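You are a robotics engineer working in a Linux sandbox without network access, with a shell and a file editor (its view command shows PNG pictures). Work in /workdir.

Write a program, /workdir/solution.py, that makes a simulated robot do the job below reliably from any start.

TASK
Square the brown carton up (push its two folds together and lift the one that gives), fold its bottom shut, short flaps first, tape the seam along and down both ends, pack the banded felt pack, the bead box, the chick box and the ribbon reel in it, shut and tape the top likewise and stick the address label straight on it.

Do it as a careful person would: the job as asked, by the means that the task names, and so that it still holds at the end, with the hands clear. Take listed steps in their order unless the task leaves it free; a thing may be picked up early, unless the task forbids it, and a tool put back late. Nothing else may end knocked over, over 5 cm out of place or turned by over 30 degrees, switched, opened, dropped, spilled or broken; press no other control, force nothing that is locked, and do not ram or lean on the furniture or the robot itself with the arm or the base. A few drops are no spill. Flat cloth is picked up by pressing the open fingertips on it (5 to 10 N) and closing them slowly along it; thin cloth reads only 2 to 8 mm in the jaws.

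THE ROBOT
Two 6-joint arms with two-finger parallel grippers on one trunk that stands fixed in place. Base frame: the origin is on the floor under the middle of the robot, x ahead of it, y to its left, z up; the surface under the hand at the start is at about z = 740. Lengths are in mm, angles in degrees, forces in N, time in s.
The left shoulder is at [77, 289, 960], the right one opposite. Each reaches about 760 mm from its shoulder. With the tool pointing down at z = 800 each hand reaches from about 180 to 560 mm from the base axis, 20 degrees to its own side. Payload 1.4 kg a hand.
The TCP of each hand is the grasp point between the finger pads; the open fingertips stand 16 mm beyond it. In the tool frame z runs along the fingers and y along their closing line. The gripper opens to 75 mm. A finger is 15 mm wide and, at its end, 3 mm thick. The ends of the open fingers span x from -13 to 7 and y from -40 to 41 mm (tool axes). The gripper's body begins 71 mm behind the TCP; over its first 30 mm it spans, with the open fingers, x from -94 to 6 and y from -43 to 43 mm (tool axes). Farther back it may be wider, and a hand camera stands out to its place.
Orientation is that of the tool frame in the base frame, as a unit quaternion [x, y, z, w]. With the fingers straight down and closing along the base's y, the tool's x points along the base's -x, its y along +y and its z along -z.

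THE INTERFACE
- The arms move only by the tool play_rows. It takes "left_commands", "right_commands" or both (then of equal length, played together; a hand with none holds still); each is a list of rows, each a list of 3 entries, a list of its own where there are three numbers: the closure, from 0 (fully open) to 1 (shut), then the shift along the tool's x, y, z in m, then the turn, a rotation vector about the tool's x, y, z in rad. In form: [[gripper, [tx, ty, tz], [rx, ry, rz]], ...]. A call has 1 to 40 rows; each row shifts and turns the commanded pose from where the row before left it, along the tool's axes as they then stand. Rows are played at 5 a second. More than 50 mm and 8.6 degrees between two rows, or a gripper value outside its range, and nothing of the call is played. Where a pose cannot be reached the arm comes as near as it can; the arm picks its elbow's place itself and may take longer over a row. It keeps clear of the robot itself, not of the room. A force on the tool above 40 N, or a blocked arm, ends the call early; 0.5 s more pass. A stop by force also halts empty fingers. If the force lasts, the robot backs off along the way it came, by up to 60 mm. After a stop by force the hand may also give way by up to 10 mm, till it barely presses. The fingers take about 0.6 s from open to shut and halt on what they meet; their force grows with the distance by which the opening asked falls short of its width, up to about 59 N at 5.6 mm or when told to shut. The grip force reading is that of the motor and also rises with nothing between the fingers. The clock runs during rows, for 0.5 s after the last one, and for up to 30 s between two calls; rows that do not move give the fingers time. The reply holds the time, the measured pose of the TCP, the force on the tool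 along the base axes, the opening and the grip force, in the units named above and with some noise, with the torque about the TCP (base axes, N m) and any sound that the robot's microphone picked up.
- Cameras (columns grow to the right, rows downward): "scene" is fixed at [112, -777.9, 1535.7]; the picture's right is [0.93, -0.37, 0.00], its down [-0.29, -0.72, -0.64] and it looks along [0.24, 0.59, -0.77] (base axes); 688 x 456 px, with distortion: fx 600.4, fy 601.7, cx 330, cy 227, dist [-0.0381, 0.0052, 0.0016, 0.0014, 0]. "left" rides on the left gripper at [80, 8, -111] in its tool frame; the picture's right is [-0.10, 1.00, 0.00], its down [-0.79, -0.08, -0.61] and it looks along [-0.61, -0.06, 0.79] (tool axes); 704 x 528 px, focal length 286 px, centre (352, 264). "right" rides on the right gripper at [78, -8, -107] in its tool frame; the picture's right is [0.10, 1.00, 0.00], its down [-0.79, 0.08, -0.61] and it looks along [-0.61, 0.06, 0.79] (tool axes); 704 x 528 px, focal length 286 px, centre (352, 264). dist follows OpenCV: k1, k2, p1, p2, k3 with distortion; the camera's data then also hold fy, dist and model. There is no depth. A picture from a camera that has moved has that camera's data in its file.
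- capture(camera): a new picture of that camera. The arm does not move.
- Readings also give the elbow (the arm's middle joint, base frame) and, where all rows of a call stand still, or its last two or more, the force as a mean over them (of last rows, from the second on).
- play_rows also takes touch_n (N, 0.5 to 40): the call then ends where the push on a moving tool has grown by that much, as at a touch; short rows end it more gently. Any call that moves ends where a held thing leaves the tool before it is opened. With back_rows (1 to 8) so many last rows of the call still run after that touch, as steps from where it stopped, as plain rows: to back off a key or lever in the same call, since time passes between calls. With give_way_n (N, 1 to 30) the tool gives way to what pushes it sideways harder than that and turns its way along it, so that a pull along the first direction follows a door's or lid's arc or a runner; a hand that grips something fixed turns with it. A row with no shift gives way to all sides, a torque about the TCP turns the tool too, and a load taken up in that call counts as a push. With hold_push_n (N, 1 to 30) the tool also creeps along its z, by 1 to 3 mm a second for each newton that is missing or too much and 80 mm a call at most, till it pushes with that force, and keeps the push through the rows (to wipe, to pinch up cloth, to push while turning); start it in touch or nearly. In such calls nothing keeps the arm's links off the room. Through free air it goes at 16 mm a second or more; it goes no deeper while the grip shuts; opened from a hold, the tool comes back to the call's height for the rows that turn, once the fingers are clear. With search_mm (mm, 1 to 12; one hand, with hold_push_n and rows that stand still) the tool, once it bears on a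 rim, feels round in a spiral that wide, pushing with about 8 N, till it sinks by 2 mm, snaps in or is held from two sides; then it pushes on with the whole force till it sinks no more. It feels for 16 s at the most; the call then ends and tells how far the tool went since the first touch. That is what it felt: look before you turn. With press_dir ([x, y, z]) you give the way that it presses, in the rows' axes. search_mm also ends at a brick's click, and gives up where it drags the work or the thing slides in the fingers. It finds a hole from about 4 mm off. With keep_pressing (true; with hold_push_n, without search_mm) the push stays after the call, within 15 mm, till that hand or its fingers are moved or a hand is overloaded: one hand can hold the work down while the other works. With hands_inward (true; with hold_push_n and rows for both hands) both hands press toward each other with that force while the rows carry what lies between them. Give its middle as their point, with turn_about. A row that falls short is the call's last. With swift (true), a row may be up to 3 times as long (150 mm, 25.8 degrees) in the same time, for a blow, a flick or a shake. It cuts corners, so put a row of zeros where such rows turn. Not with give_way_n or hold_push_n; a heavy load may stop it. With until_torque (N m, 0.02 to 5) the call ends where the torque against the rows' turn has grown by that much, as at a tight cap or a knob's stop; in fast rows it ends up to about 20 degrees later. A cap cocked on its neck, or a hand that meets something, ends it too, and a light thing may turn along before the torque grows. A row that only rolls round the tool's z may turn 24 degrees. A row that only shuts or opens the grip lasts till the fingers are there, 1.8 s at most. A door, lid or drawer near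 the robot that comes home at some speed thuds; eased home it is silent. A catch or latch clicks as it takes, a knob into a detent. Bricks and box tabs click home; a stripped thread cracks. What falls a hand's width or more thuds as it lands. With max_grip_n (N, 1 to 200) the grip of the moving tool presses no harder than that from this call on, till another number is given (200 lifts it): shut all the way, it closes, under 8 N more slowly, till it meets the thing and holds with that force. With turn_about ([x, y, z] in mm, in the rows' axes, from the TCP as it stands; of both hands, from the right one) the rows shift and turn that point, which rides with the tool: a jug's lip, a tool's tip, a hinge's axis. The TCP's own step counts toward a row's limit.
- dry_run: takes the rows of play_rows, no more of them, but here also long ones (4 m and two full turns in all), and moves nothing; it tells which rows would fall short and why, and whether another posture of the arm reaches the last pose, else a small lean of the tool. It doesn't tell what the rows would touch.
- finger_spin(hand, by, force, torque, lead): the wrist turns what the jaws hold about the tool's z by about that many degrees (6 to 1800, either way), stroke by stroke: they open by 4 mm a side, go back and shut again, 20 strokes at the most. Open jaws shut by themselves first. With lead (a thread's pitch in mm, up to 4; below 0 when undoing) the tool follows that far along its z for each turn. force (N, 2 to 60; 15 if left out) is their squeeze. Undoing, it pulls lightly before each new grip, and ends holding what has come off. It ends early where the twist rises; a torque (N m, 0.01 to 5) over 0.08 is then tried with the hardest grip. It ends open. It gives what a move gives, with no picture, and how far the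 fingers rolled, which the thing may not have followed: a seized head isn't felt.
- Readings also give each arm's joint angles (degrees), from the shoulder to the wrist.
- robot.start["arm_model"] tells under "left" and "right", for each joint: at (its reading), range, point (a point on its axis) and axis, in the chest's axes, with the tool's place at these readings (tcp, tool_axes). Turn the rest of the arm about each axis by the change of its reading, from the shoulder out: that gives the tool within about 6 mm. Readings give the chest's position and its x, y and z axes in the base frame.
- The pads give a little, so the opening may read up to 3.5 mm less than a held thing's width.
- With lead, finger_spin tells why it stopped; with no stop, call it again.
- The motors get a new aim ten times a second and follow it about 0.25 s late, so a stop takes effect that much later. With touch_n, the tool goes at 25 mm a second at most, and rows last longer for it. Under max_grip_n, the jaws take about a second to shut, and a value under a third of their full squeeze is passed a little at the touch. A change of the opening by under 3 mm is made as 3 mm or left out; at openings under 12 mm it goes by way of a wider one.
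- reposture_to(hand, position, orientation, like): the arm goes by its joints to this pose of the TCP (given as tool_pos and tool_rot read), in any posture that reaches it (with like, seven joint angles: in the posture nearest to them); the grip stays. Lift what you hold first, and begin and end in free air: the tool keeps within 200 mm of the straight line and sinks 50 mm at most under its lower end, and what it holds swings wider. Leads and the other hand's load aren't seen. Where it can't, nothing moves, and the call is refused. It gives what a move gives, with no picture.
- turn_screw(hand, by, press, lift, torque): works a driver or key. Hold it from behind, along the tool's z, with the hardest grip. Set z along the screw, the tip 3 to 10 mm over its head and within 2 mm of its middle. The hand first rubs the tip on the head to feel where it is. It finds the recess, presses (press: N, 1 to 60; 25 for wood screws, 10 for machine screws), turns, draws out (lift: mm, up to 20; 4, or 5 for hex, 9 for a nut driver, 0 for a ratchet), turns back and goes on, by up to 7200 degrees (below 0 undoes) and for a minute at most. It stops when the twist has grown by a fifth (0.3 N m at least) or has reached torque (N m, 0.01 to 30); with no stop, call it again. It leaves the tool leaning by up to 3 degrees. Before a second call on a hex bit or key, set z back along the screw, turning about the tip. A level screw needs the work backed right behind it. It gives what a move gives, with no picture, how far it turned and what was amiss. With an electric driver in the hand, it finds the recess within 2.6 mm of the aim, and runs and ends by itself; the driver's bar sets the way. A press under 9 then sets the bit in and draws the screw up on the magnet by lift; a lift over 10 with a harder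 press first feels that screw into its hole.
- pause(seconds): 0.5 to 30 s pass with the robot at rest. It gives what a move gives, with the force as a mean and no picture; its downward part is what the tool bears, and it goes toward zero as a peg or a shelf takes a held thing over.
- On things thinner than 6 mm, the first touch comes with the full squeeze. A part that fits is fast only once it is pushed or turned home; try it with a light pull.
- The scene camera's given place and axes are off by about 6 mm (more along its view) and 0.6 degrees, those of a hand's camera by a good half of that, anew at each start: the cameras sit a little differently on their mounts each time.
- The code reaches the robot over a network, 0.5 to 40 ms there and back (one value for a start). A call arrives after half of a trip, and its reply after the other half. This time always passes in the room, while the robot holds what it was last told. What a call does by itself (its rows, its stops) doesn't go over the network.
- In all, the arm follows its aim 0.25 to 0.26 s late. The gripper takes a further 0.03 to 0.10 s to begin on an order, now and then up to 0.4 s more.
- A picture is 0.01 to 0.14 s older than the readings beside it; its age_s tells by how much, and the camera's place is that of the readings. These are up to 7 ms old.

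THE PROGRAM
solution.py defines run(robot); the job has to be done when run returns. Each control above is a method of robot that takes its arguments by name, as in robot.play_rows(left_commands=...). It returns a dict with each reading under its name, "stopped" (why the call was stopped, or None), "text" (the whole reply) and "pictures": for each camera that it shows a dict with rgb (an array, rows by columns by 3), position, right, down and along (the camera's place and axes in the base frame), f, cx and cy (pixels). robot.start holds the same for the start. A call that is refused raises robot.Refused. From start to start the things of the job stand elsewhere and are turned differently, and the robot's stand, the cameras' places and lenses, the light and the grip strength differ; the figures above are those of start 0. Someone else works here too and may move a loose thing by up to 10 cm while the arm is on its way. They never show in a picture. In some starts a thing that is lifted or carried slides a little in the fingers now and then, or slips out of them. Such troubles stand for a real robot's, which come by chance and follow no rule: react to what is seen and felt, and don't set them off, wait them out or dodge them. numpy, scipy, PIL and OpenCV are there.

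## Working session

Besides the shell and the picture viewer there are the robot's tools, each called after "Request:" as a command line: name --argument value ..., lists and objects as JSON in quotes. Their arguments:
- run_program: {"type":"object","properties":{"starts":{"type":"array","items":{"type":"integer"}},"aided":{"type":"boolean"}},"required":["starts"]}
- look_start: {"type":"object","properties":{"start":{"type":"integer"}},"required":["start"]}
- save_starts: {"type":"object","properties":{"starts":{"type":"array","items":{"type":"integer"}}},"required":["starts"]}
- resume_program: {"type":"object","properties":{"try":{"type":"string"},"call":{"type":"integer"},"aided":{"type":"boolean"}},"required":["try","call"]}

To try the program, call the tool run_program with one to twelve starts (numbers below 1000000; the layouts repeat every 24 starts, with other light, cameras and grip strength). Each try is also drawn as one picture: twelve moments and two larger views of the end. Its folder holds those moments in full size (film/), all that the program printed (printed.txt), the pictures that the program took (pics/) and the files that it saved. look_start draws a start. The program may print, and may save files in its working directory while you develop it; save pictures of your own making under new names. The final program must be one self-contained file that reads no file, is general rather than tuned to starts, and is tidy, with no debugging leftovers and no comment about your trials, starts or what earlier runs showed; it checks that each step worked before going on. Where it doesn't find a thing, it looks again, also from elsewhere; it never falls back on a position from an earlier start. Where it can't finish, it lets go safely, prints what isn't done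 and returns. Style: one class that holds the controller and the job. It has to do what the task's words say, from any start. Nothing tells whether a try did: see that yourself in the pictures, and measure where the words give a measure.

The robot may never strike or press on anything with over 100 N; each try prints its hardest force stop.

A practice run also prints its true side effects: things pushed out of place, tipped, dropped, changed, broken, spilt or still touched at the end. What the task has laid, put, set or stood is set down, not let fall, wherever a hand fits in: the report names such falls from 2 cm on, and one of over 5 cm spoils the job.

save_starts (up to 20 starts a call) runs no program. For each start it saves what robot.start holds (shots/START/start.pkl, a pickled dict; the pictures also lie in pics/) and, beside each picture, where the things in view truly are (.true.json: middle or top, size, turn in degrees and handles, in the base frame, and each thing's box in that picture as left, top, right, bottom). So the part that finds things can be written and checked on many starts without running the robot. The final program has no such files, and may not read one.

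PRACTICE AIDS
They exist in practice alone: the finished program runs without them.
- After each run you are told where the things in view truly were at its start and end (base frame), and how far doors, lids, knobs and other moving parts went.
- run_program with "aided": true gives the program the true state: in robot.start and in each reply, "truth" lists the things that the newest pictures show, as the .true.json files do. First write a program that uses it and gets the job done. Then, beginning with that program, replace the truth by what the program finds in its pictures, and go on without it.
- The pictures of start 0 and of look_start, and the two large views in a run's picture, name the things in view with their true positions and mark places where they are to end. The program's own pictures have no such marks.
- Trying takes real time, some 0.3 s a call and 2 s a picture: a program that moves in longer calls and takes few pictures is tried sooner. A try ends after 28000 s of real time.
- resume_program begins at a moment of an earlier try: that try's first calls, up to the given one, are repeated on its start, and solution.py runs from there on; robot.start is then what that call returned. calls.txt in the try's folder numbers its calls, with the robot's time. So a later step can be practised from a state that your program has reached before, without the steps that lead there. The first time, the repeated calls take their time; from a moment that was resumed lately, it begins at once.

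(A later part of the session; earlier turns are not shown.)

```bash
cd /workdir; cat src/40_square.py; cat src/85_label.py; cat src/60_fold.py
```

```text
    # ------------------------------------------------------------------ squaring the carton

    def squaring(self, flat, steps, heights):
        """Ways on which the fingertips push the two folds together while the right one follows its fold up.

        The hands lean, with the jaws so far open that one fingertip stands on the table while the other is level with
        the fold. A step holds the wall's angle, the push, the right hand's lift, a gap to the folds and a slide.
        """
        origin, (along, away, _) = flat[0], flat[1].T
        deg, push, lift, gap, slide = np.array(steps, float).T
        low = origin + times(slide - HALF_LENGTH, along) + CARD * Z
        high = low + times(2 * HALF_LENGTH + 2 * HALF_WIDTH * cos(deg), along) + times(2 * HALF_WIDTH * sin(deg), Z)
        diagonal, risen, slope = unit(high - low), np.clip((deg - 20) / 70, 0, 1.3), np.tan(np.radians(GAUGE_LEAN))
        climb = np.clip(deg - 55, 0, 20)
        plans = {"left": (low + times(climb * cos(deg) - gap, along) + times(climb * sin(deg), Z),
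                          times(slope + 0.8 * risen, along) + times(0.15 * risen, away),
                          times(push * (diagonal @ along), along) - times(np.maximum(push / 3, 3) * (gap <= 0) * (deg < 50), Z)),
                 "right": (high + times(gap, along), times(0.45 * risen, away) - slope * along,
                           times(lift, Z) - times(push, diagonal))}
        ways = {}
        for hand, (place, lean, force) in plans.items():
            q = self.solve(hand, place + times(heights[hand], Z), frame(lean - Z, -away), GAUGE_TIP[hand])
            ways[hand] = dict(q=q, aims=self.loaded(hand, q, force, GAUGE_TIP[hand]), opening=GAUGE[hand])
        return ways

    def open_up(self):
        """Push the folds together, lift the right one past the square and slide the carton to where it has room."""
        ways = self.approach("flat carton", lambda: self.squaring(
            on_table(self.places["flat carton"]), [(2, 0, 0, 14, 0)] * 3, dict.fromkeys(SIDE, vec(55, 20, -11))))
        flat = on_table(self.places["flat carton"])
        self.follow(ways, [1, 2], mm=6)
        heights = {hand: self.pose(hand, point=GAUGE_TIP[hand])[0][2] - self.pose(hand, ways[hand]["q"][2], GAUGE_TIP[hand])[0][2] - 11
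                   for hand in SIDE}
        steps = [(deg, push * (1 + self.attempt / 10), lift, 0, 0) for deg, push, lift in (
            (2, 0, -3), (2, 3, -3), (2, 6, -2), (2, 12, 0), (2, 18, 1), (5, 18, 1), (9, 18, 1), (13, 17, 1), (20, 15, 1),
            (30, 12, 0), (45, 9, 0), (60, 6, 0))]
        steps += [(deg, 4, 0, 0, share * SLIDE) for deg, share in ((70, 0), (80, 0), (88, 0.5), (96, 1), (105, 1))]
        ways, spans = self.squaring(flat, steps, heights), []
        for knots in (range(5), range(5, 11)):
            self.follow(ways, knots, deg=2.5)
            spans.append(np.linalg.norm(np.subtract(*[self.pose(hand, point=GAUGE_TIP[hand])[0] for hand in SIDE])))
        if spans[1] > spans[0] - 10:
            self.follow(ways, range(9, -1, -1), deg=2.5)
            raise Trouble("the carton stays flat")
        self.follow(ways, range(11, len(steps)), deg=2.5)
        return flat[0] + SLIDE * flat[1][:, 0], flat[1]

    def overbend(self, flat):
        """The right fingertip bends the walls far past the square, so that they spring back to it."""
        origin, (along, away, _) = flat[0], flat[1].T
        self.lift_off("left", 70 * Z - 90 * along)
        self.park("left")
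        deg = vec(112, 120, 127, 133, 137, 128, 120, 112, 104, 96, 88)
        radius = 2 * HALF_WIDTH + np.where(np.arange(11) > 4, 1.2 * np.maximum(125 - deg, 0), 0)
        place = origin + times(HALF_LENGTH + radius * cos(deg), along) + times(CARD + radius * sin(deg), Z)
        q = self.solve("right", place, self.pose("right")[1], GAUGE_TIP["right"])
        force = times(np.where(np.arange(11) > 4, np.clip((deg - 105) / 12, 0, 3), 4), -Z)
        ways = {"right": dict(q=q, aims=self.loaded("right", q, force, GAUGE_TIP["right"]))}
        self.track(ways, [0, 1, 2, 3, 4, 4], gain=0.5, most=7, mm=12)
        self.call("pause", seconds=20)
        self.follow(ways, range(5, 11), mm=18)
        self.lift_off("right", 30 * Z + 60 * along)

    def square(self):
        self.make_room()
        flat = self.open_up()
        self.overbend(flat)
        self.expect(lying(flat[0][:2], self.places["flat carton"][2] + 180), OPEN, OPEN)
        self.locate("carton")

    # ------------------------------------------------------------------ the label

    def label_goal(self):
        """The label's middle on the carton and its axes; the end by which it is held lies to the left."""
        centre, axes = self.box
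        return centre + axes @ LABEL_SPOT, axes @ turn(Z, -90)

    def lay_knots(self, grips, pitch):
        """Knots at which the drooping label's free end comes down on its place and the rest follows."""
        length, blocks = 2 * LABEL[1] - PINCH, self.surroundings("carton") + [whole_carton(self.box, (2, 2))]
        steps = [(1, 45), (1, 6), (0.75, 0), (0.5, 0), (0.25, 0), (0, 0)]
        slopes = [7 + share * (pitch + DROOP - 7) for share, _ in steps]
        places = [times(LABEL[1] - length * cos(slope), Y) + times(length * sin(slope) + height, Z) for slope, (_, height) in zip(slopes, steps)]
        places += [places[-1] + step for step in (vec(0, -25, 6), vec(0, -60, 45))]
        return [{**label_knot(self.label_goal(), grips, pitch, place, blocks), "dislike": (pitch - 28) / 5} for place in places]

    def take_label(self):
        """The left hand pinches the end of the label that stands out of the feeder, and draws it off."""
        swivel, side, pitch, later = combinations(range(-40, 41, 10), (1, -1), (20, 25, 30, 35), (30, 38))
        grips, depth = turn(Z, swivel) @ frame(Y, times(side, X)), PINCH + 3 * min(self.attempt, 3)

        def planner():
            origin, axes = on_table(self.places["feeder"])
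            knots = [label_knot((origin + axes @ LABEL_PLACE, axes), grips, pitch, (depth - LABEL[1]) * Y + times(height + 12 * sin(pitch), Z)
                                + apply(turn(X, -pitch), -back * Y), self.surroundings("feeder label"))
                     for back, height in ((70, 10), (25, 0), (0, 0), (30, 12), (85, 55))]
            knots[0]["dislike"] = np.abs(swivel) / 10 + (pitch - 20) / 2 + 30 * (pitch > 30)
            return {"left": self.plan("left", knots + self.lay_knots(grips, later), TIP, 0, PARKED, rigid=True, touching=True)}

        ways = self.approach("feeder", lambda: {hand: way and {**way, "opening": STROKE} for hand, way in planner().items()})
        self.follow(ways, [1], opening=50)
        self.settle("left", ways["left"]["q"][2])
        self.jaws("left", 0)
        self.hold("left", "label", grips[ways["left"]["index"]][None], LABEL_BALLS)
        self.follow(ways, [3, 4])

    def plan_dabs(self, spots, opening, beside):
        """A way on which the right hand's two fingertips press the label on at these spots along it, one by one."""
        (centre, axes), blocks = self.label_goal(), self.surroundings("carton") + [whole_carton(self.box, (2, 2))]
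        lean, side = combinations(range(-30, 31, 5), (1, -1))
        tool = axes @ turn(X, lean) @ frame(-Z, times(side, Y))
        steps = [(spots[0], 45, 0)] + [(along, *step) for along in spots for step in ((7, 0), (0, 6), (7, 0))] + [(spots[-1], 45, 0)]
        knots = [dict(place=centre + along * axes[:, 1] + times(height + 7.5 * np.abs(sin(lean)), Z), axes=tool, force=-force * Z,
                      blocks=blocks, dislike=np.abs(lean) / 100) for along, height, force in steps]
        return self.plan("right", knots, TIP, opening, beside, rigid=True, touching=True)

    def dab(self, spots, opening, lift=True):
        way = self.plan_dabs(spots, opening, self.angles("left"))
        if way is None:
            raise NoWay("the right hand finds no way to press the label on")
        self.arrive({"right": way})
        self.follow({"right": way}, range(1, len(way["q"]) - (0 if lift else 2)))
        return way

    def stick_label(self):
        """Lay the label on the carton; the right hand holds it down while the left one lets go, and presses it all over."""
        (_, grip), pitch = self.held["left"], vec(30, 38)
        ways = self.approach("carton", lambda: {"left": self.plan(
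            "left", self.lay_knots(grip, pitch), TIP, 0, PARKED, rigid=True, touching=True)})
        self.settle("left", ways["left"]["q"][1])
        self.follow(ways, range(2, 6), mm=5)
        self.lose("left")
        way = self.dab((50, 38, 26, 14), 22, lift=False)
        self.let_go("left", 14)
        self.follow(ways, [6, 7], mm=5)
        self.follow({"right": way}, [-2, -1])
        self.park("left")
        self.dab((2, -10, -22, -34, -44, -52), 22)
        self.dab(np.linspace(-51, 51, 9), 58)

    def see_label(self):
        """The label's middle and turn on the carton's top, or None if it doesn't show there."""
        white = np.nanmax(np.nan_to_num(self.on_top(self.locate("carton")), nan=0.19), 0) < 0.2
        contours = cv2.findContours(np.uint8(white), cv2.RETR_EXTERNAL, cv2.CHAIN_APPROX_NONE)[0]
        contour = max(contours, key=cv2.contourArea, default=None)
        if contour is None or cv2.contourArea(contour) < LABEL[0] * LABEL[1] / 2:
            return None
        (across, along), _, angle = cv2.minAreaRect(contour)
        return vec(2 * along - 104, 2 * across - 74, (angle + 45) % 90 - 45)

    def label(self):
        if self.held["left"] or not self.attempt or self.see_label() is None:
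            if not self.held["left"]:
                self.take_label()
            self.stick_label()
        else:
            self.dab(np.linspace(51, -51, 9), 40)
        place = self.see_label()
        if place is None:
            raise Trouble("the label doesn't show on the carton")
        if abs(place[2]) > 8:
            print(f"The label sits {abs(place[2]):.0f} degrees askew.")

    # ------------------------------------------------------------------ folding the flaps

    def approach_flaps(self, what, knots, opening, touching=True):
        """Bring both hands to the start of ways whose knots a function gives for each of them."""
        self.bring(self.work, WORK_AZIMUTH)
        return self.approach("carton", lambda: self.plan_both(what, {
            hand: dict(knots=knots(hand), point=TIP, opening=opening, touching=touching) for hand in SIDE}))

    def see_flaps(self, upper):
        self.expect(self.box, upper, self.bends[5:], self.bends[0])
        return self.locate("carton")

    def fold_short(self):
        """Both hands hook the short flaps and draw them in against each other, so that the carton stays put.

        A skew carton is pushed near its sharp corners, which squares it as the flaps go in.
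        """
        steps = ((-12, 0, 45), (-12, 0, 0), (0, 1, 0), (12, 2, 0), (28, 4, 0), (45, 4.5, 0), (62, 4.5, 0),
                 (80, 4.5, 0), (94, 4.5, 0), (70, 1, 0), (42, 0, 0), (38, 0, 30))

        def knots(hand):
            blocks = self.surroundings("carton") + open_carton(self.box, {"far": -3, "near": -3})
            return [hook_knot(self.box, hand, deg, 55, force, blocks, 30, 0.9 * self.bends[0], rise) for deg, force, rise in steps]

        ways = self.approach_flaps("fold the short flaps", knots, 30)
        self.track(ways, range(1, 9), gain=0.5, most=9)
        self.call("pause", seconds=2)
        self.follow(ways, range(9, len(steps)), mm=15)
        self.see_flaps((48, 48, 0, 0))

    def crease_short(self):
        """Each hand pinches a short flap far down toward its wall, so that it stays level when it springs back."""
        wide, narrow = 66, 26
        steps = ((-52, 0), (-25, 0.5), (0, 3), (14, 4.5), (26, 4.5), (40, 4.5))

        def knots(hand):
            blocks = self.surroundings("carton") + open_carton(self.box, {"far": 0, "near": 0})[2:]
            return [pinch_knot(self.box, hand, (narrow - CARD) / 2, *step, blocks) for step in steps]

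        ways = self.approach_flaps("crease the short flaps", knots, wide, touching=False)
        trim = self.track(ways, range(1, 5))
        trim = self.track(ways, [5, 5], trim, opening=narrow)
        short = max(self.pose(hand, point=TIP)[0][2] - self.pose(hand, way["q"][5], TIP)[0][2] for hand, way in ways.items())
        self.call("pause", seconds=22)
        self.track(ways, [4], trim, opening=wide)
        self.follow(ways, [2, 1, 0], mm=15)
        if short > 15:
            raise Trouble("a short flap didn't go down")
        self.see_flaps((90, 90, 0, 0))

    def fold_long(self):
        """Both hands push the long flaps down, in step lest the carton slide, and hold them till they have taken a set.

        A flap that has been folded is too weak to push against: then the other is folded alone, with a hand at the wall.
        """
        steps = ((-22, 57), (-6, 57), (5, 57), (13, 57), (21, 57), (30, 56), (40, 55), (50, 55), (62, 54), (75, 53), (88, 50))
        rests = dict(zip(SIDE, self.bends[3:5] * (self.bends[3:5] > 12)))
        down = [(deg, radius, np.clip((deg - min(rests.values())) / 19, 0, 1) * FLAP_TORQUE / radius) for deg, radius in steps]

        def knots(hand):
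            name, others = {"left": "far", "right": "near"}[hand], self.surroundings("carton")
            if rests[hand] > rests[OTHER[hand]]:
                blocks = others + open_carton(self.box, {name: 0})
                pushes = [(20, 0), (3, 0), *[(0, force * cos(deg)) for deg, _, force in down[2:]], (5, 0), (15, 0), (25, 0)]
                return [press_knot(*on_flap(self.box, name, 0, -9, off=CARD / 2 + gap), force, blocks) for gap, force in pushes]
            return [fold_knot(self.box, name, deg, radius, force, 0.6 if any(rests.values()) else 0.25,
                              others + open_carton(self.box, dict(zip(FLAPS, (90, 90, max(deg, 0), max(deg, 0))))))
                    for deg, radius, force in down + [(62, 57, 0), (35, 61, 0), (10, 70, 0)]]

        ways = self.approach_flaps("fold the long flaps", knots, 0)
        self.track(ways, range(8, 11), self.track(ways, range(1, 8), within=4.5))
        self.call("pause", seconds=15)
        self.follow(ways, range(11, 14), mm=15)
        self.see_flaps((90, 90, 47, 47))
```

```bash
cd /workdir; cat ed.py; grep -n "BEAM =" -B3 -A6 src/10_geometry.py; python3 - <<'E'
from ed import *
sub(38,'''        """How far a level block stays from the table's near and left edges; beyond them, zero."""
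        return max(((spots(block)[:, :2] - self.corner) * vec(1, -1)).min(), 0)''','''        """How far a level block stays from the table's near edge and its ends; beyond them, zero."""
        inward = (spots(block)[:, :2] - self.corner) * vec(1, -1)
        return max(min(inward.min(), TABLE_LENGTH - inward[:, 1].max()), 0)''')
cut(38,'''    def tidy(self, zones):''','''    def plan_drag(''','''    def review(self, zones):
        """Look again for the goods near some zones, in case somebody has moved them."""
        names = [name for name in GOODS if self.gap([name], zones) < 110]
        if names:
            self.park("right")
            views = self.overview(vec(400, 20, TABLE), ["left"])
            for name in names:
                score, place = self.spot(views, name)
                if score > FAIR_MATCH and 15 < np.linalg.norm((place - self.places[name])[:2]) < 130:
                    self.note(name, place)

    def tidy(self, zones):
        """Move the goods out of some zones, till a look shows none in them."""
        for _ in range(3):
            with suppress(NoWay):
                self.review(zones)
            if self.gap(GOODS, zones) >= 8:
                return
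            for name in sorted(GOODS, key=lambda name: self.places[name][1]):
                self.achieve(f"move the {name} out of the way", lambda: self.move_thing(
                    name, chain(self.free_places(name, zones, STORE), self.free_places(name, [], STORE))), lambda: self.gap([name], zones) >= 8)

''')
sub(50,'''        if self.cramped:
            first_way(self.veer, (-1, 1))
''','''        self.tidy(self.work_zones(self.work))
        if self.cramped:
            first_way(self.veer, (-1, 1))
''')
sub(80,'''        if not least < self.jaws(hand, 0, max_grip_n=squeeze) < 2 * half[1] + 4:''','''        most = 2 * half[1] + 4 + 25 * abs(self.pose(hand)[1][2, 1])
        if not least < self.jaws(hand, 0, max_grip_n=squeeze) < most:''')
sub(90,'''"""Find all things; what stands behind them is kept clear of as a whole."""''','''"""Find all things; what stands behind them or beside the table is kept clear of as a whole."""''')
sub(90,'''        self.blocks["back"] = vec(self.places["feeder"][0] + 300, -100, 885), np.eye(3), vec(200, 500, 145)
''','''        self.blocks["back"] = vec(self.places["feeder"][0] + 300, -100, 885), np.eye(3), vec(200, 500, 145)
        self.blocks["side"] = vec(300, self.corner[1] - TABLE_LENGTH - 370, 1000), np.eye(3), vec(900, 300, 1000)
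''')
cut(70,'''    def tape_down(self, lane):''','''        for along, push, ease in''','''    def tape_down(self, lane):
        """Roll over the left edge and down the end wall; tells whether the tape came all this way in one piece.

        A roller that has fallen silent on the wall edges aside, halfway down, till the tape runs again.
        """
''')
cut(70,'''        for height in (27, 14, -1):''','''    def cut_tape(''','''        for height in (27, 14):
            self.roll(lane, ON_WALL, height, -52, -X, 5.5)
        while True:
            while 1 < lane["silent"] < 6:
                lane["shift"][1] += 3
                self.roll(lane, ON_WALL, 15, -52, -X, 4.5, feel=False)
            whole = lane["silent"] < 2 and "snap" not in lane["heard"]
            self.roll(lane, ON_WALL, -1, -52, -X, 5.5)
            if not whole or lane["silent"] < 2:
                return whole

''')
E
grep -n "^TABLE" src/*.py
```

```text
def sub(f,*pairs):
    f='/workdir/src/'+[n for n in sorted(__import__('os').listdir('/workdir/src')) if n.startswith(str(f))][0] if isinstance(f,int) else f
    s=open(f).read()
    for a,b in zip(pairs[::2],pairs[1::2]):
        assert a in s,(f,a); s=s.replace(a,b)
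    open(f,'w').write(s)
def cut(f,a,b,new):
    f='/workdir/src/'+[n for n in sorted(__import__('os').listdir('/workdir/src')) if n.startswith(str(f))][0] if isinstance(f,int) else f
    s=open(f).read(); i=s.index(a); j=s.index(b,i+1) if b else len(s); open(f,'w').write(s[:i]+new+s[j:])
25-FLEX = np.array([(0, 0.75, 0, 0, 0, 0), (0, 0.45, 0.95, 0, 0, 0), (0, 0.14, 0.3, 0.5, 0, 0), (0, 0, 0, 0, -0.45, 0),
26-                 (0, -0.7, -0.1, 0, 0, 0)])
27-PARKED = np.array([-20.0, -10.0, 100.0, 60.0, 90.0, 0.0])
28:BEAM = np.array([50.0, 0.0, 820.0]), np.eye(3), np.array([115.0, 495.0, 55.0])
29-STROKE = 75.0
30-ARMS_APART = 30.0
31-NO_LOAD = np.zeros((0, 4))
32-ATTEMPTS = 6
33-
34-# The hand as balls: a finger in rows of (z, x from, x to, radius), the rest as (x, y, z, radius).
src/10_geometry.py:15:TABLE = 740.0
```

```bash
cd /workdir; sed -i 's/^TABLE = 740.0/TABLE, TABLE_LENGTH = 740.0, 1100.0/' src/10_geometry.py; sed -n 1,24p src/10_geometry.py; python3 - <<'E'
import sys; sys.path.insert(0,'/workdir')
from x3 import *
for k in range(24):
    E,R,inl=truth_places(k); c=table_corner(inl>0)
    m=(inl>0); ys=MAP[0,:,1]; xs=MAP[:,0,0]
    rows=(xs>c[0]+20)&(xs<c[0]+300)
    frac=m[rows].mean(0); 
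    ymin=ys[frac>0.5].min()
    g=R['gun']; sp=np.vstack([spots(b) for b in bulk('gun',g).values()])
    print(k,f0(c),'right edge %.0f len %.0f (map min %.0f)'%(ymin,c[1]-ymin,ys.min()),'gun reach %.0f'%(c[1]-sp[:,1].min()))
E
```

```text
"""Square up a flat carton, tape its bottom, pack it, tape its top and label it.

Lengths are in mm, angles in degrees and forces in N, all in the base frame.
"""
import re
from contextlib import suppress
from functools import partial
from itertools import chain

import cv2
import numpy as np
from scipy.spatial.transform import Rotation

X, Y, Z = np.eye(3)
TABLE, TABLE_LENGTH = 740.0, 1100.0
SIDE = {"left": 1, "right": -1}
OTHER = {"left": "right", "right": "left"}

# The arms: link lengths, joint ranges and joint stiffness (N m per rad).
UPPER_ARM, FOREARM, ELBOW_BEND, WRIST = 264.0, 252.2, 13.76, 73.9
WRIST_TO_TCP = np.array([44.0, 0.0, 166.4])
LOWEST = np.array([-148.0, -88.0, 31.0, -88.0, 2.0, -118.0])
HIGHEST = np.array([173.0, 118.0, 175.0, 88.0, 178.0, 118.0])
STIFFNESS = np.array([80.0, 80.0, 80.0, 10.0, 10.0, 10.0])
0 [148 328] right edge -740 len 1068 (map min -740) gun reach 963
1 [264 384] right edge -740 len 1124 (map min -740) gun reach 968
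2 [212 340] right edge -740 len 1080 (map min -740) gun reach 954
3 [148 284] right edge -684 len 968 (map min -740) gun reach 969
4 [256 388] right edge -740 len 1128 (map min -740) gun reach 1008
5 [304 380] right edge -740 len 1120 (map min -740) gun reach 983
6 [248 336] right edge -740 len 1076 (map min -740) gun reach 955
7 [256 328] right edge -740 len 1068 (map min -740) gun reach 903
8 [192 336] right edge -740 len 1076 (map min -740) gun reach 978
9 [196 384] right edge -740 len 1124 (map min -740) gun reach 980
10 [144 236] right edge -740 len 976 (map min -740) gun reach 966
11 [296 340] right edge -740 len 1080 (map min -740) gun reach 876
12 [160 232] right edge -740 len 972 (map min -740) gun reach 956
13 [200 388] right edge -740 len 1128 (map min -740) gun reach 965
14 [296 240] right edge -740 len 980 (map min -740) gun reach 962
15 [304 232] right edge -740 len 972 (map min -740) gun reach 991
16 [304 280] right edge -740 len 1020 (map min -740) gun reach 956
17 [260 332] right edge -740 len 1072 (map min -740) gun reach 1016
18 [144 332] right edge -740 len 1072 (map min -740) gun reach 1003
19 [304 456] right edge -740 len 1196 (map min -740) gun reach 981
20 [252 276] right edge -740 len 1016 (map min -740) gun reach 965
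21 [200 332] right edge -740 len 1072 (map min -740) gun reach 1000
22 [240 284] right edge -740 len 1024 (map min -740) gun reach 995
23 [264 288] right edge -740 len 1028 (map min -740) gun reach 909
```

```bash
cd /workdir; export OMP_NUM_THREADS=1; python3 - <<'E'
from ed import *
sub(38,'''        """How far a level block stays from the table's near edge and its ends; beyond them, zero."""
        inward = (spots(block)[:, :2] - self.corner) * vec(1, -1)
        return max(min(inward.min(), TABLE_LENGTH - inward[:, 1].max()), 0)''','''        """How far a level block stays from the table's near and left edges; beyond them, zero."""
        return max(((spots(block)[:, :2] - self.corner) * vec(1, -1)).min(), 0)''')
sub('/workdir/dev.py','''    def glance(s,name,hands):''','''    def spot(s,views,name): return (0,s.places[name]) if isinstance(s.robot,Mock) else super().spot(views,name)
    def glance(s,name,hands):''')
E
(python3 /tmp/m1.py 4 8 21 > /tmp/a.txt 2>&1 &) ; python3 /tmp/m1.py 19 17 10; sleep 20; cat /tmp/a.txt
```

```text
19 OK W [ 445. -100.] flat[506 -78 -93] bead[455 130 30] flat[410 -115 -96] felt[400 -40 30] bead[400 -40 30] chick[400 -40 30] ribbon[400 -40 -20] t 850 cpu 58
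17 OK W [ 445. -100.] flat[551 -207 -140] bead[320 100 -60] felt[455 85 60] flat[390 -190 -96] felt[400 -40 5] chick[400 -40 -20] ribbon[400 -40 -20] t 860 cpu 58
10 OK W [ 435. -145.] flat[372 -269 -97] bead[380 145 -90] chick[485 175 -90] ribbon[260 -5 -60] flat[350 -215 -90] felt[370 -40 -45] bead[370 -40 -45] chick[370 -40 -45] t 901 cpu 56
4 OK W [ 445. -100.] flat[430 -145 -99] felt[400 -40 -20] chick[400 -40 5] ribbon[400 -40 -20] t 783 cpu 52
8 OK W [ 445. -100.] flat[382 -252 -116] ribbon[425 205 -30] chick[365 100 0] flat[390 -140 -90] felt[400 -40 30] bead[400 -40 30] chick[400 -40 -20] ribbon[400 -40 -20] t 866 cpu 60
21 OK W [ 445. -100.] flat[396 -183 -85] chick[290 220 -90] flat[370 -140 -90] bead[400 -40 -20] chick[400 -40 5] ribbon[400 -40 -20] t 831 cpu 58
```

```bash
cd /workdir; cat src/*.py > solution.py; python3 - <<'E'
import ast,re,collections
s=open('solution.py').read(); t=ast.parse(s)
names=collections.Counter(re.findall(r'[A-Za-z_]\w*',s))
defs=[n.name for n in ast.walk(t) if isinstance(n,(ast.FunctionDef,ast.ClassDef))]
glob=[x.id for n in t.body if isinstance(n,ast.Assign) for tg in n.targets for x in ast.walk(tg) if isinstance(x,ast.Name)]
print('unused',[d for d in defs+glob if names[d]<2])
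attrs=collections.Counter(re.findall(r'self\.(\w+)',s)); print('attr once',[a for a,c in attrs.items() if c<2 and a not in defs])
print('classes',[n.name for n in t.body if isinstance(n,ast.ClassDef)], 'longest line',max(map(len,s.splitlines())))
E
python3 -m pyflakes solution.py 2>&1 | head; grep -n "#" solution.py | cut -c1-170
```

```text
unused ['run']
attr once []
classes ['Trouble', 'NoWay', 'Stuck', 'View', 'Packer'] longest line 152
python3.13: No module named pyflakes
19:# The arms: link lengths, joint ranges and joint stiffness (N m per rad).
34:# The hand as balls: a finger in rows of (z, x from, x to, radius), the rest as (x, y, z, radius).
41:# The carton: half the distances between its creases, its card and its flaps.
221:# Where the arms work best: on the flat carton, on its bottom, on its top, and as they pack it.
224:LAG = vec(11, -9)  # by so much a carton that hangs from its flap trails the hand
341:# The tape gun, in axes that start at its roller: x to its nose, y to the side of its roll, z up as it lies.
378:# The goods: half their sizes, and for each its side of the carton, how far out it lies and what it lies on.
399:# The label: how far the fingertips reach on to it, how much its free part droops, and its place on the carton.
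410:# What the coloured things look like: hue and saturation, from and to.
414:# The panels of the flat carton: middle, slope, half length and half width.
427:# How far the errors of an arm (joints, base, camera's place, camera's turn) may lie from none, and from the calibrated ones.
431:# Joint angles from which the hands look over the table, and which together show the errors of the joints.
670:    # ------------------------------------------------------------------ kinematics
710:    # ------------------------------------------------------------------ planning
853:    # ------------------------------------------------------------------ moving
1053:    # ------------------------------------------------------------------ seeing
1167:        if name == "feeder":  # it is nearly square, and its label comes out toward the robot
1338:    # ------------------------------------------------------------------ making room
1462:    # ------------------------------------------------------------------ squaring the carton
1532:    # ------------------------------------------------------------------ turning the carton
1631:    # ------------------------------------------------------------------ sliding the standing carton
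1723:    # ------------------------------------------------------------------ folding the flaps
1798:    # ------------------------------------------------------------------ the tape gun
1916:    # ------------------------------------------------------------------ taping
2094:    # ------------------------------------------------------------------ the goods
2260:    # ------------------------------------------------------------------ the label
2353:    # ------------------------------------------------------------------ the job
```

Request:
run_program --starts '[200,201,202,203,204,205,206,207,208,209,210,211]' --aided false

```text
start 200: the program ran to its end; ended at 1303 s after 722 calls; force stops 0; side effects: none; picture: runs/141_start200/film.png
truly, at the start (base frame, mm): brown carton middle [389.0, -260.0, 742.0], turned -116.0 degrees; banded felt pack middle [285.0, 208.0, 753.0], turned 165.0 degrees; brown carton inside top [351.0, -241.0, 818.0], turned -116.0 degrees; bead box middle [245.0, 56.0, 754.0], turned -61.0 degrees; chick box middle [441.0, 57.0, 757.0], turned -123.0 degrees; ribbon reel middle [299.0, -43.0, 752.0], turned 27.0 degrees; address label middle [562.0, 138.0, 815.0], turned -115.0 degrees; brown carton left bottom flap middle [331.0, -192.0, 748.0], turned to 0.0 degrees (shut 90.0, open 0.0); brown carton front bottom flap middle [312.0, -222.0, 742.0], turned to 0.0 degrees (shut 90.0, open 0.0); brown carton left wall middle [405.0, -229.0, 748.0], turned to 2.0 degrees (shut 90.0, open 0.0); brown carton back bottom flap middle [245.0, -356.0, 751.0], turned to 0.0 degrees (shut 90.0, open 0.0); brown carton left top flap middle [479.0, -265.0, 748.0], turned to 0.0 degrees (shut 90.0, open 0.0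); brown carton back wall middle [322.0, -394.0, 751.0], turned to 178.0 degrees (shut 90.0, open 0.0); brown carton front top flap middle [466.0, -299.0, 742.0], turned to 0.0 degrees (shut 90.0, open 0.0); brown carton right bottom flap middle [233.0, -389.0, 744.0], turned to -0.0 degrees (shut 90.0, open 0.0); brown carton right wall middle [307.0, -426.0, 744.0], turned to 2.0 degrees (shut 90.0, open 0.0)
truly, at the end (base frame, mm): brown carton middle [390.0, -167.0, 790.0], turned 140.0 degrees; address label middle [419.0, -129.0, 840.0], turned -129.0 degrees; brown carton front top flap middle [414.0, -137.0, 838.0], turned to 90.2 degrees (shut 90.0, open 0.0); brown carton left top flap middle [494.0, -154.0, 834.0], turned to 89.9 degrees (shut 90.0, open 0.0); red tape gun middle [459.0, -585.0, 769.0], turned 8.0 degrees; brown carton left wall middle [524.0, -178.0, 790.0], turned to 88.9 degrees (shut 90.0, open 0.0); brown carton back top flap middle [462.0, -76.0, 838.0], turned to 90.1 degrees (shut 90.0, open 0.0); brown carton right top flap middle [382.0, -59.0, 834.0], turned to 89.9 degrees (shut 90.0, open 0.0); brown carton right wall middle [352.0, -36.0, 790.0], turned to 88.9 degrees (shut 90.0, open 0.0)
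truly, parts that move: brown carton left bottom flap turns from 90 (shut) to 0 (open) degrees: 0 at the start, 0 to 147.6 on the way, 89.7 at the end; brown carton front bottom flap turns from 90 (shut) to 0 (open) degrees: 0 at the start, -2.1 to 90.3 on the way, 90 at the end; brown carton left wall turns from 90 (shut) to 0 (open) degrees: 2 at the start, 2 to 135 on the way, 88.9 at the end; brown carton back bottom flap turns from 90 (shut) to 0 (open) degrees: 0 at the start, -18.8 to 90.3 on the way, 89.9 at the end; brown carton left top flap turns from 90 (shut) to 0 (open) degrees: 0 at the start, -12.3 to 145.3 on the way, 89.9 at the end; brown carton back wall turns from 90 (shut) to 0 (open) degrees: 178 at the start, 45 to 178 on the way, 91.1 at the end; brown carton front top flap turns from 90 (shut) to 0 (open) degrees: 0 at the start, 0 to 90.3 on the way, 90.2 at the end; brown carton right bottom flap turns from 90 (shut) to 0 (open) degrees: -0 at the start, -0 to 144.3 on the way, 89.7 at the end
Trouble while trying to tape the bottom: the tape gun has slid in the fingers.
Trouble while trying to tape the bottom: the tape didn't take on the end wall.
Trouble while trying to pack the felt pack: the felt pack isn't between the fingers.
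The carton is packed, taped and labelled.

start 201: the program ran to its end; ended at 1238 s after 682 calls; force stops 0; side effects: none; picture: runs/141_start201/film.png
truly, at the start (base frame, mm): brown carton middle [424.0, -142.0, 742.0], turned -112.0 degrees; banded felt pack middle [430.0, 159.0, 753.0], turned 39.0 degrees; brown carton inside top [385.0, -127.0, 818.0], turned -112.0 degrees; bead box middle [307.0, 66.0, 754.0], turned 129.0 degrees; chick box middle [303.0, 190.0, 757.0], turned 21.0 degrees; ribbon reel middle [516.0, 45.0, 752.0], turned 161.0 degrees; address label middle [556.0, 169.0, 815.0], turned -101.0 degrees; brown carton left bottom flap middle [361.0, -79.0, 748.0], turned to 0.0 degrees (shut 90.0, open 0.0); brown carton front bottom flap middle [344.0, -110.0, 742.0], turned to 0.0 degrees (shut 90.0, open 0.0); brown carton back bottom flap middle [288.0, -249.0, 751.0], turned to 0.0 degrees (shut 90.0, open 0.0); brown carton left wall middle [437.0, -110.0, 748.0], turned to 2.0 degrees (shut 90.0, open 0.0); brown carton right bottom flap middle [279.0, -283.0, 744.0], turned to -0.0 degrees (shut 90.0, open 0.0); label feeder middle [582.0, 165.0, 777.0], turned -101.0 degrees; brown carton back wall middle [368.0, -282.0, 751.0], turned to 178.0 degrees (shut 90.0, open 0.0); brown carton right wall middle [355.0, -314.0, 744.0], turned to 2.0 degrees (shut 90.0, open 0.0); brown carton left top flap middle [514.0, -141.0, 748.0], turned to 0.0 degrees (shut 90.0, open 0.0)
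truly, at the end (base frame, mm): brown carton middle [395.0, -169.0, 790.0], turned 142.0 degrees; address label middle [431.0, -134.0, 840.0], turned -129.0 degrees; red tape gun middle [483.0, -521.0, 769.0], turned 25.0 degrees; brown carton front top flap middle [418.0, -139.0, 838.0], turned to 90.3 degrees (shut 90.0, open 0.0); brown carton left top flap middle [500.0, -154.0, 834.0], turned to 90.5 degrees (shut 90.0, open 0.0); brown carton left wall middle [530.0, -177.0, 790.0], turned to 89.5 degrees (shut 90.0, open 0.0); brown carton right top flap middle [384.0, -63.0, 831.0], turned to 94.4 degrees (shut 90.0, open 0.0); brown carton back top flap middle [465.0, -77.0, 838.0], turned to 90.3 degrees (shut 90.0, open 0.0); brown carton right wall middle [354.0, -40.0, 790.0], turned to 89.5 degrees (shut 90.0, open 0.0); label feeder middle [582.0, 165.0, 777.0], turned -101.0 degrees
truly, parts that move: brown carton left bottom flap turns from 90 (shut) to 0 (open) degrees: 0 at the start, 0 to 148.9 on the way, 89.7 at the end; brown carton front bottom flap turns from 90 (shut) to 0 (open) degrees: 0 at the start, -2.1 to 90.3 on the way, 89.9 at the end; brown carton back bottom flap turns from 90 (shut) to 0 (open) degrees: 0 at the start, -18.2 to 90.3 on the way, 89.9 at the end; brown carton left wall turns from 90 (shut) to 0 (open) degrees: 2 at the start, 2 to 135 on the way, 89.5 at the end; brown carton right bottom flap turns from 90 (shut) to 0 (open) degrees: -0 at the start, -0 to 143.8 on the way, 89.7 at the end; brown carton back wall turns from 90 (shut) to 0 (open) degrees: 178 at the start, 45 to 178 on the way, 90.5 at the end; brown carton right wall turns from 90 (shut) to 0 (open) degrees: 2 at the start, 2 to 135 on the way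, 89.5 at the end; brown carton left top flap turns from 90 (shut) to 0 (open) degrees: 0 at the start, -13.7 to 145.6 on the way, 90.5 at the end
Trouble while trying to tape the bottom: the gun has slipped out of the fingers.
Trouble while trying to tape the bottom: the tape doesn't hold the seam.
The carton is packed, taped and labelled.

start 202: the program ran to its end; ended at 1593 s after 872 calls; force stops 0; side effects: none; picture: runs/141_start202/film.png
truly, at the start (base frame, mm): banded felt pack middle [258.0, 103.0, 753.0], turned -178.0 degrees; brown carton inside top [333.0, -271.0, 818.0], turned -98.0 degrees; bead box middle [517.0, -132.0, 754.0], turned 26.0 degrees; chick box middle [393.0, -88.0, 757.0], turned -112.0 degrees; ribbon reel middle [366.0, 30.0, 752.0], turned -42.0 degrees; address label middle [488.0, 5.0, 815.0], turned -90.0 degrees; brown carton front bottom flap middle [289.0, -265.0, 742.0], turned to 0.0 degrees (shut 90.0, open 0.0); brown carton left bottom flap middle [297.0, -231.0, 748.0], turned to 0.0 degrees (shut 90.0, open 0.0); brown carton left wall middle [379.0, -242.0, 748.0], turned to 2.0 degrees (shut 90.0, open 0.0); brown carton back bottom flap middle [269.0, -414.0, 751.0], turned to 0.0 degrees (shut 90.0, open 0.0); brown carton back wall middle [354.0, -425.0, 751.0], turned to 178.0 degrees (shut 90.0, open 0.0); brown carton right bottom flap middle [268.0, -449.0, 744.0], turned to -0.0 degrees (shut 90.0, open 0.0); brown carton right wall middle [350.0, -460.0, 744.0], turned to 2.0 degrees (shut 90.0, open 0.0); brown carton front top flap middle [460.0, -288.0, 742.0], turned to 0.0 degrees (shut 90.0, open 0.0); brown carton left top flap middle [461.0, -253.0, 748.0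], turned to 0.0 degrees (shut 90.0, open 0.0); brown carton back top flap middle [440.0, -437.0, 751.0], turned to 0.0 degrees (shut 90.0, open 0.0)
truly, at the end (base frame, mm): brown carton middle [313.0, -115.0, 790.0], turned 112.0 degrees; address label middle [361.0, -98.0, 840.0], turned -157.0 degrees; brown carton left top flap middle [411.0, -154.0, 834.0], turned to 89.9 degrees (shut 90.0, open 0.0); brown carton left wall middle [426.0, -189.0, 790.0], turned to 88.9 degrees (shut 90.0, open 0.0); brown carton front top flap middle [348.0, -101.0, 838.0], turned to 90.2 degrees (shut 90.0, open 0.0); red tape gun middle [367.0, -682.0, 769.0], turned 6.0 degrees; brown carton back top flap middle [419.0, -69.0, 838.0], turned to 90.0 degrees (shut 90.0, open 0.0); brown carton right top flap middle [356.0, -17.0, 834.0], turned to 90.0 degrees (shut 90.0, open 0.0); brown carton back wall middle [454.0, -55.0, 790.0], turned to 91.1 degrees (shut 90.0, open 0.0)
truly, parts that move: brown carton front bottom flap turns from 90 (shut) to 0 (open) degrees: 0 at the start, 0 to 90.4 on the way, 89.9 at the end; brown carton left bottom flap turns from 90 (shut) to 0 (open) degrees: 0 at the start, 0 to 150.5 on the way, 89.7 at the end; brown carton left wall turns from 90 (shut) to 0 (open) degrees: 2 at the start, 2 to 135 on the way, 88.9 at the end; brown carton back bottom flap turns from 90 (shut) to 0 (open) degrees: 0 at the start, -18.2 to 90.3 on the way, 89.9 at the end; brown carton back wall turns from 90 (shut) to 0 (open) degrees: 178 at the start, 45 to 178 on the way, 91.1 at the end; brown carton right bottom flap turns from 90 (shut) to 0 (open) degrees: -0 at the start, -0 to 146.3 on the way, 89.7 at the end; brown carton right wall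 turns from 90 (shut) to 0 (open) degrees: 2 at the start, 2 to 135 on the way, 88.9 at the end; brown carton front top flap turns from 90 (shut) to 0 (open) degrees: 0 at the start, -0.8 to 90.3 on the way, 90.2 at the end
Trouble while trying to tape the bottom: the gun has slipped out of the fingers.
Trouble while trying to turn the tape gun to the hand: the fingers missed the tape gun's handle.
Trouble while trying to turn the tape gun to the hand: the fingers missed the tape gun's handle.
Trouble while trying to tape the bottom: an arm was stopped at its work.
Trouble while trying to tape the bottom: an arm was stopped at its work.
Trouble while trying to tape the bottom: an arm was stopped at its work.
Trouble while trying to tape the bottom: the tape gun ran off the seam.
Giving up: Refused('the controller broke the call off; the robot may have moved'). Not done: stick the label on; take the hands away.

start 203: the program ran to its end; ended at 1210 s after 669 calls; force stops 0; side effects: none; picture: runs/141_start203/film.png
truly, at the start (base frame, mm): brown carton middle [440.0, -248.0, 742.0], turned -7.0 degrees; banded felt pack middle [520.0, 158.0, 753.0], turned -119.0 degrees; brown carton inside top [435.0, -290.0, 818.0], turned -7.0 degrees; bead box middle [511.0, 28.0, 754.0], turned -23.0 degrees; chick box middle [663.0, -40.0, 757.0], turned 34.0 degrees; ribbon reel middle [353.0, 76.0, 752.0], turned -89.0 degrees; address label middle [654.0, 144.0, 815.0], turned -93.0 degrees; brown carton left wall middle [405.0, -244.0, 748.0], turned to 2.0 degrees (shut 90.0, open 0.0); brown carton left top flap middle [414.0, -162.0, 748.0], turned to 0.0 degrees (shut 90.0, open 0.0); brown carton front top flap middle [450.0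, -162.0, 742.0], turned to 0.0 degrees (shut 90.0, open 0.0); brown carton left bottom flap middle [396.0, -326.0, 748.0], turned to 0.0 degrees (shut 90.0, open 0.0); brown carton front bottom flap middle [430.0, -334.0, 742.0], turned to 0.0 degrees (shut 90.0, open 0.0); brown carton back wall middle [589.0, -265.0, 751.0], turned to 178.0 degrees (shut 90.0, open 0.0); brown carton back top flap middle [599.0, -179.0, 751.0], turned to 0.0 degrees (shut 90.0, open 0.0); brown carton back bottom flap middle [579.0, -351.0, 751.0], turned to 0.0 degrees (shut 90.0, open 0.0); brown carton right top flap middle [633.0, -187.0, 744.0], turned to -0.0 degrees (shut 90.0, open 0.0)
truly, at the end (base frame, mm): brown carton middle [389.0, -174.0, 790.0], turned 138.0 degrees; address label middle [424.0, -136.0, 840.0], turned -131.0 degrees; brown carton front top flap middle [415.0, -146.0, 838.0], turned to 90.3 degrees (shut 90.0, open 0.0); brown carton left top flap middle [496.0, -166.0, 833.0], turned to 91.4 degrees (shut 90.0, open 0.0); red tape gun middle [563.0, -478.0, 769.0], turned 8.0 degrees; brown carton left wall middle [524.0, -192.0, 790.0], turned to 90.3 degrees (shut 90.0, open 0.0); brown carton back top flap middle [467.0, -89.0, 838.0], turned to 90.2 degrees (shut 90.0, open 0.0); brown carton right top flap middle [386.0, -68.0, 834.0], turned to 90.0 degrees (shut 90.0, open 0.0)
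truly, parts that move: brown carton left wall turns from 90 (shut) to 0 (open) degrees: 2 at the start, 2 to 135 on the way, 90.3 at the end; brown carton left top flap turns from 90 (shut) to 0 (open) degrees: 0 at the start, -12.9 to 150.8 on the way, 91.4 at the end; brown carton front top flap turns from 90 (shut) to 0 (open) degrees: 0 at the start, -0.1 to 90.4 on the way, 90.3 at the end; brown carton left bottom flap turns from 90 (shut) to 0 (open) degrees: 0 at the start, 0 to 146.3 on the way, 89.7 at the end; brown carton front bottom flap turns from 90 (shut) to 0 (open) degrees: 0 at the start, -3.1 to 90.4 on the way, 90 at the end; brown carton back wall turns from 90 (shut) to 0 (open) degrees: 178 at the start, 45 to 178 on the way, 89.7 at the end; brown carton back top flap turns from 90 (shut) to 0 (open) degrees: 0 at the start, -0.1 to 90.4 on the way, 90.2 at the end; brown carton back bottom flap turns from 90 (shut) to 0 (open) degrees: 0 at the start, -19.5 to 90.3 on the way, 90 at the end
Trouble while trying to pack the felt pack: the felt pack isn't between the fingers.
Trouble while trying to pack the felt pack: the fingers missed the felt pack.
Trouble while trying to pack the felt pack: the hands find no way to the felt pack.
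The carton is packed, taped and labelled.

start 204: the program ran to its end; ended at 1856 s after 961 calls; force stops 0; side effects: none; picture: runs/141_start204/film.png
truly, at the start (base frame, mm): brown carton middle [434.0, -232.0, 742.0], turned -99.0 degrees; banded felt pack middle [359.0, 135.0, 753.0], turned -78.0 degrees; brown carton inside top [393.0, -225.0, 818.0], turned -99.0 degrees; bead box middle [245.0, -118.0, 754.0], turned 112.0 degrees; chick box middle [207.0, 32.0, 757.0], turned 64.0 degrees; ribbon reel middle [374.0, -50.0, 752.0], turned 134.0 degrees; address label middle [467.0, 25.0, 815.0], turned -89.0 degrees; brown carton front bottom flap middle [349.0, -218.0, 742.0], turned to 0.0 degrees (shut 90.0, open 0.0); brown carton left bottom flap middle [358.0, -184.0, 748.0], turned to 0.0 degrees (shut 90.0, open 0.0); brown carton left wall middle [440.0, -197.0, 748.0], turned to 2.0 degrees (shut 90.0, open 0.0); brown carton back bottom flap middle [325.0, -366.0, 751.0], turned to 0.0 degrees (shut 90.0, open 0.0); brown carton back wall middle [410.0, -380.0, 751.0], turned to 178.0 degrees (shut 90.0, open 0.0); brown carton right bottom flap middle [323.0, -401.0, 744.0], turned to -0.0 degrees (shut 90.0, open 0.0); brown carton left top flap middle [521.0, -210.0, 748.0], turned to 0.0 degrees (shut 90.0, open 0.0); brown carton front top flap middle [519.0, -245.0, 742.0], turned to 0.0 degrees (shut 90.0, open 0.0); brown carton right wall middle [405.0, -414.0, 744.0], turned to 2.0 degrees (shut 90.0, open 0.0)
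truly, at the end (base frame, mm): brown carton middle [361.0, -181.0, 790.0], turned 144.0 degrees; address label middle [338.0, 74.0, 740.0], turned -3.0 degrees; brown carton front top flap middle [383.0, -150.0, 838.0], turned to 90.1 degrees (shut 90.0, open 0.0); brown carton left top flap middle [465.0, -162.0, 834.0], turned to 90.5 degrees (shut 90.0, open 0.0); brown carton left wall middle [496.0, -185.0, 790.0], turned to 89.6 degrees (shut 90.0, open 0.0); red tape gun middle [398.0, -667.0, 769.0], turned 11.0 degrees; brown carton back top flap middle [428.0, -87.0, 838.0], turned to 89.7 degrees (shut 90.0, open 0.0); brown carton right top flap middle [346.0, -75.0, 834.0], turned to 89.8 degrees (shut 90.0, open 0.0); leaflet middle [706.0, -342.0, 873.0], turned -96.0 degrees; brown carton right wall middle [315.0, -52.0, 790.0], turned to 89.6 degrees (shut 90.0, open 0.0); brown carton back wall middle [451.0, -56.0, 790.0], turned to 90.4 degrees (shut 90.0, open 0.0); brown carton right bottom flap middle [346.0, -75.0, 746.0], turned to 89.7 degrees (shut 90.0, open 0.0)
truly, parts that move: brown carton front bottom flap turns from 90 (shut) to 0 (open) degrees: 0 at the start, -6.7 to 90.5 on the way, 89.9 at the end; brown carton left bottom flap turns from 90 (shut) to 0 (open) degrees: 0 at the start, 0 to 153.5 on the way, 89.7 at the end; brown carton left wall turns from 90 (shut) to 0 (open) degrees: 2 at the start, 2 to 135 on the way, 89.6 at the end; brown carton back bottom flap turns from 90 (shut) to 0 (open) degrees: 0 at the start, -16.2 to 90.5 on the way, 89.9 at the end; brown carton back wall turns from 90 (shut) to 0 (open) degrees: 178 at the start, 45 to 178 on the way, 90.4 at the end; brown carton right bottom flap turns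 from 90 (shut) to 0 (open) degrees: -0 at the start, -0 to 148 on the way, 89.7 at the end; brown carton left top flap turns from 90 (shut) to 0 (open) degrees: 0 at the start, -13.1 to 149.6 on the way, 90.5 at the end; brown carton front top flap turns from 90 (shut) to 0 (open) degrees: 0 at the start, 0 to 90.4 on the way, 90.1 at the end
Trouble while trying to tape the bottom: the tape didn't come all the way.
Trouble while trying to take the tape gun: the gun has slipped out of the fingers.
Trouble while trying to stick the label on: the right hand finds no way to press the label on.
Trouble while trying to stick the label on: the label doesn't show on the carton.
Trouble while trying to stick the label on: the label doesn't show on the carton.
Trouble while trying to stick the label on: the label doesn't show on the carton.
Trouble while trying to stick the label on: the label doesn't show on the carton.
Trouble while trying to stick the label on: the label doesn't show on the carton.
Giving up: Stuck('6 attempts to stick the label on have failed'). Not done: stick the label on; take the hands away.

start 205: the program ran to its end; ended at 1166 s after 642 calls; force stops 0; side effects: none; picture: runs/141_start205/film.png
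truly, at the start (base frame, mm): brown carton middle [383.0, -105.0, 742.0], turned -90.0 degrees; banded felt pack middle [249.0, 94.0, 753.0], turned 108.0 degrees; brown carton inside top [341.0, -105.0, 818.0], turned -90.0 degrees; bead box middle [350.0, 100.0, 754.0], turned -49.0 degrees; chick box middle [423.0, 76.0, 757.0], turned -90.0 degrees; ribbon reel middle [273.0, 259.0, 752.0], turned -118.0 degrees; address label middle [538.0, 155.0, 815.0], turned -90.0 degrees; brown carton back wall middle [383.0, -255.0, 751.0], turned to 178.0 degrees (shut 90.0, open 0.0); brown carton back bottom flap middle [297.0, -255.0, 751.0], turned to 0.0 degrees (shut 90.0, open 0.0); brown carton front bottom flap middle [297.0, -105.0, 742.0], turned to 0.0 degrees (shut 90.0, open 0.0); brown carton left wall middle [383.0, -70.0, 748.0], turned to 2.0 degrees (shut 90.0, open 0.0); brown carton left bottom flap middle [301.0, -70.0, 748.0], turned to 0.0 degrees (shut 90.0, open 0.0); brown carton back top flap middle [469.0, -255.0, 751.0], turned to 0.0 degrees (shut 90.0, open 0.0); brown carton front top flap middle [469.0, -105.0, 742.0], turned to 0.0 degrees (shut 90.0, open 0.0); brown carton left top flap middle [465.0, -70.0, 748.0], turned to 0.0 degrees (shut 90.0, open 0.0); label feeder middle [564.0, 155.0, 777.0], turned -90.0 degrees
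truly, at the end (base frame, mm): brown carton middle [387.0, -171.0, 790.0], turned 139.0 degrees; address label middle [417.0, -132.0, 840.0], turned -132.0 degrees; red tape gun middle [422.0, -528.0, 769.0], turned 4.0 degrees; brown carton front top flap middle [412.0, -143.0, 838.0], turned to 90.2 degrees (shut 90.0, open 0.0); brown carton left top flap middle [490.0, -161.0, 834.0], turned to 89.9 degrees (shut 90.0, open 0.0); brown carton left wall middle [519.0, -185.0, 790.0], turned to 87.5 degrees (shut 90.0, open 0.0); brown carton back top flap middle [458.0, -81.0, 838.0], turned to 90.2 degrees (shut 90.0, open 0.0); brown carton right top flap middle [381.0, -62.0, 834.0], turned to 90.9 degrees (shut 90.0, open 0.0); label feeder middle [564.0, 155.0, 777.0], turned -90.0 degrees; brown carton right wall middle [351.0, -38.0, 790.0], turned to 87.5 degrees (shut 90.0, open 0.0)
truly, parts that move: brown carton back wall turns from 90 (shut) to 0 (open) degrees: 178 at the start, 45 to 178 on the way, 92.5 at the end; brown carton back bottom flap turns from 90 (shut) to 0 (open) degrees: 0 at the start, -19.1 to 90.3 on the way, 90 at the end; brown carton front bottom flap turns from 90 (shut) to 0 (open) degrees: 0 at the start, -2.5 to 90.3 on the way, 90 at the end; brown carton left wall turns from 90 (shut) to 0 (open) degrees: 2 at the start, 2 to 135 on the way, 87.5 at the end; brown carton left bottom flap turns from 90 (shut) to 0 (open) degrees: 0 at the start, 0 to 149.6 on the way, 89.7 at the end; brown carton back top flap turns from 90 (shut) to 0 (open) degrees: 0 at the start, 0 to 90.3 on the way, 90.2 at the end; brown carton front top flap turns from 90 (shut) to 0 (open) degrees: 0 at the start, -1.3 to 90.3 on the way, 90.2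 at the end; brown carton left top flap turns from 90 (shut) to 0 (open) degrees: 0 at the start, -14.7 to 146.1 on the way, 89.9 at the end
Trouble while trying to tape the bottom: the gun has slipped out of the fingers.
Trouble while trying to pack the ribbon reel: the ribbon reel has slipped out of the fingers.
The carton is packed, taped and labelled.

start 206: the program ran to its end; ended at 276 s after 178 calls; force stops 0; side effects: none; picture: runs/141_start206/film.png
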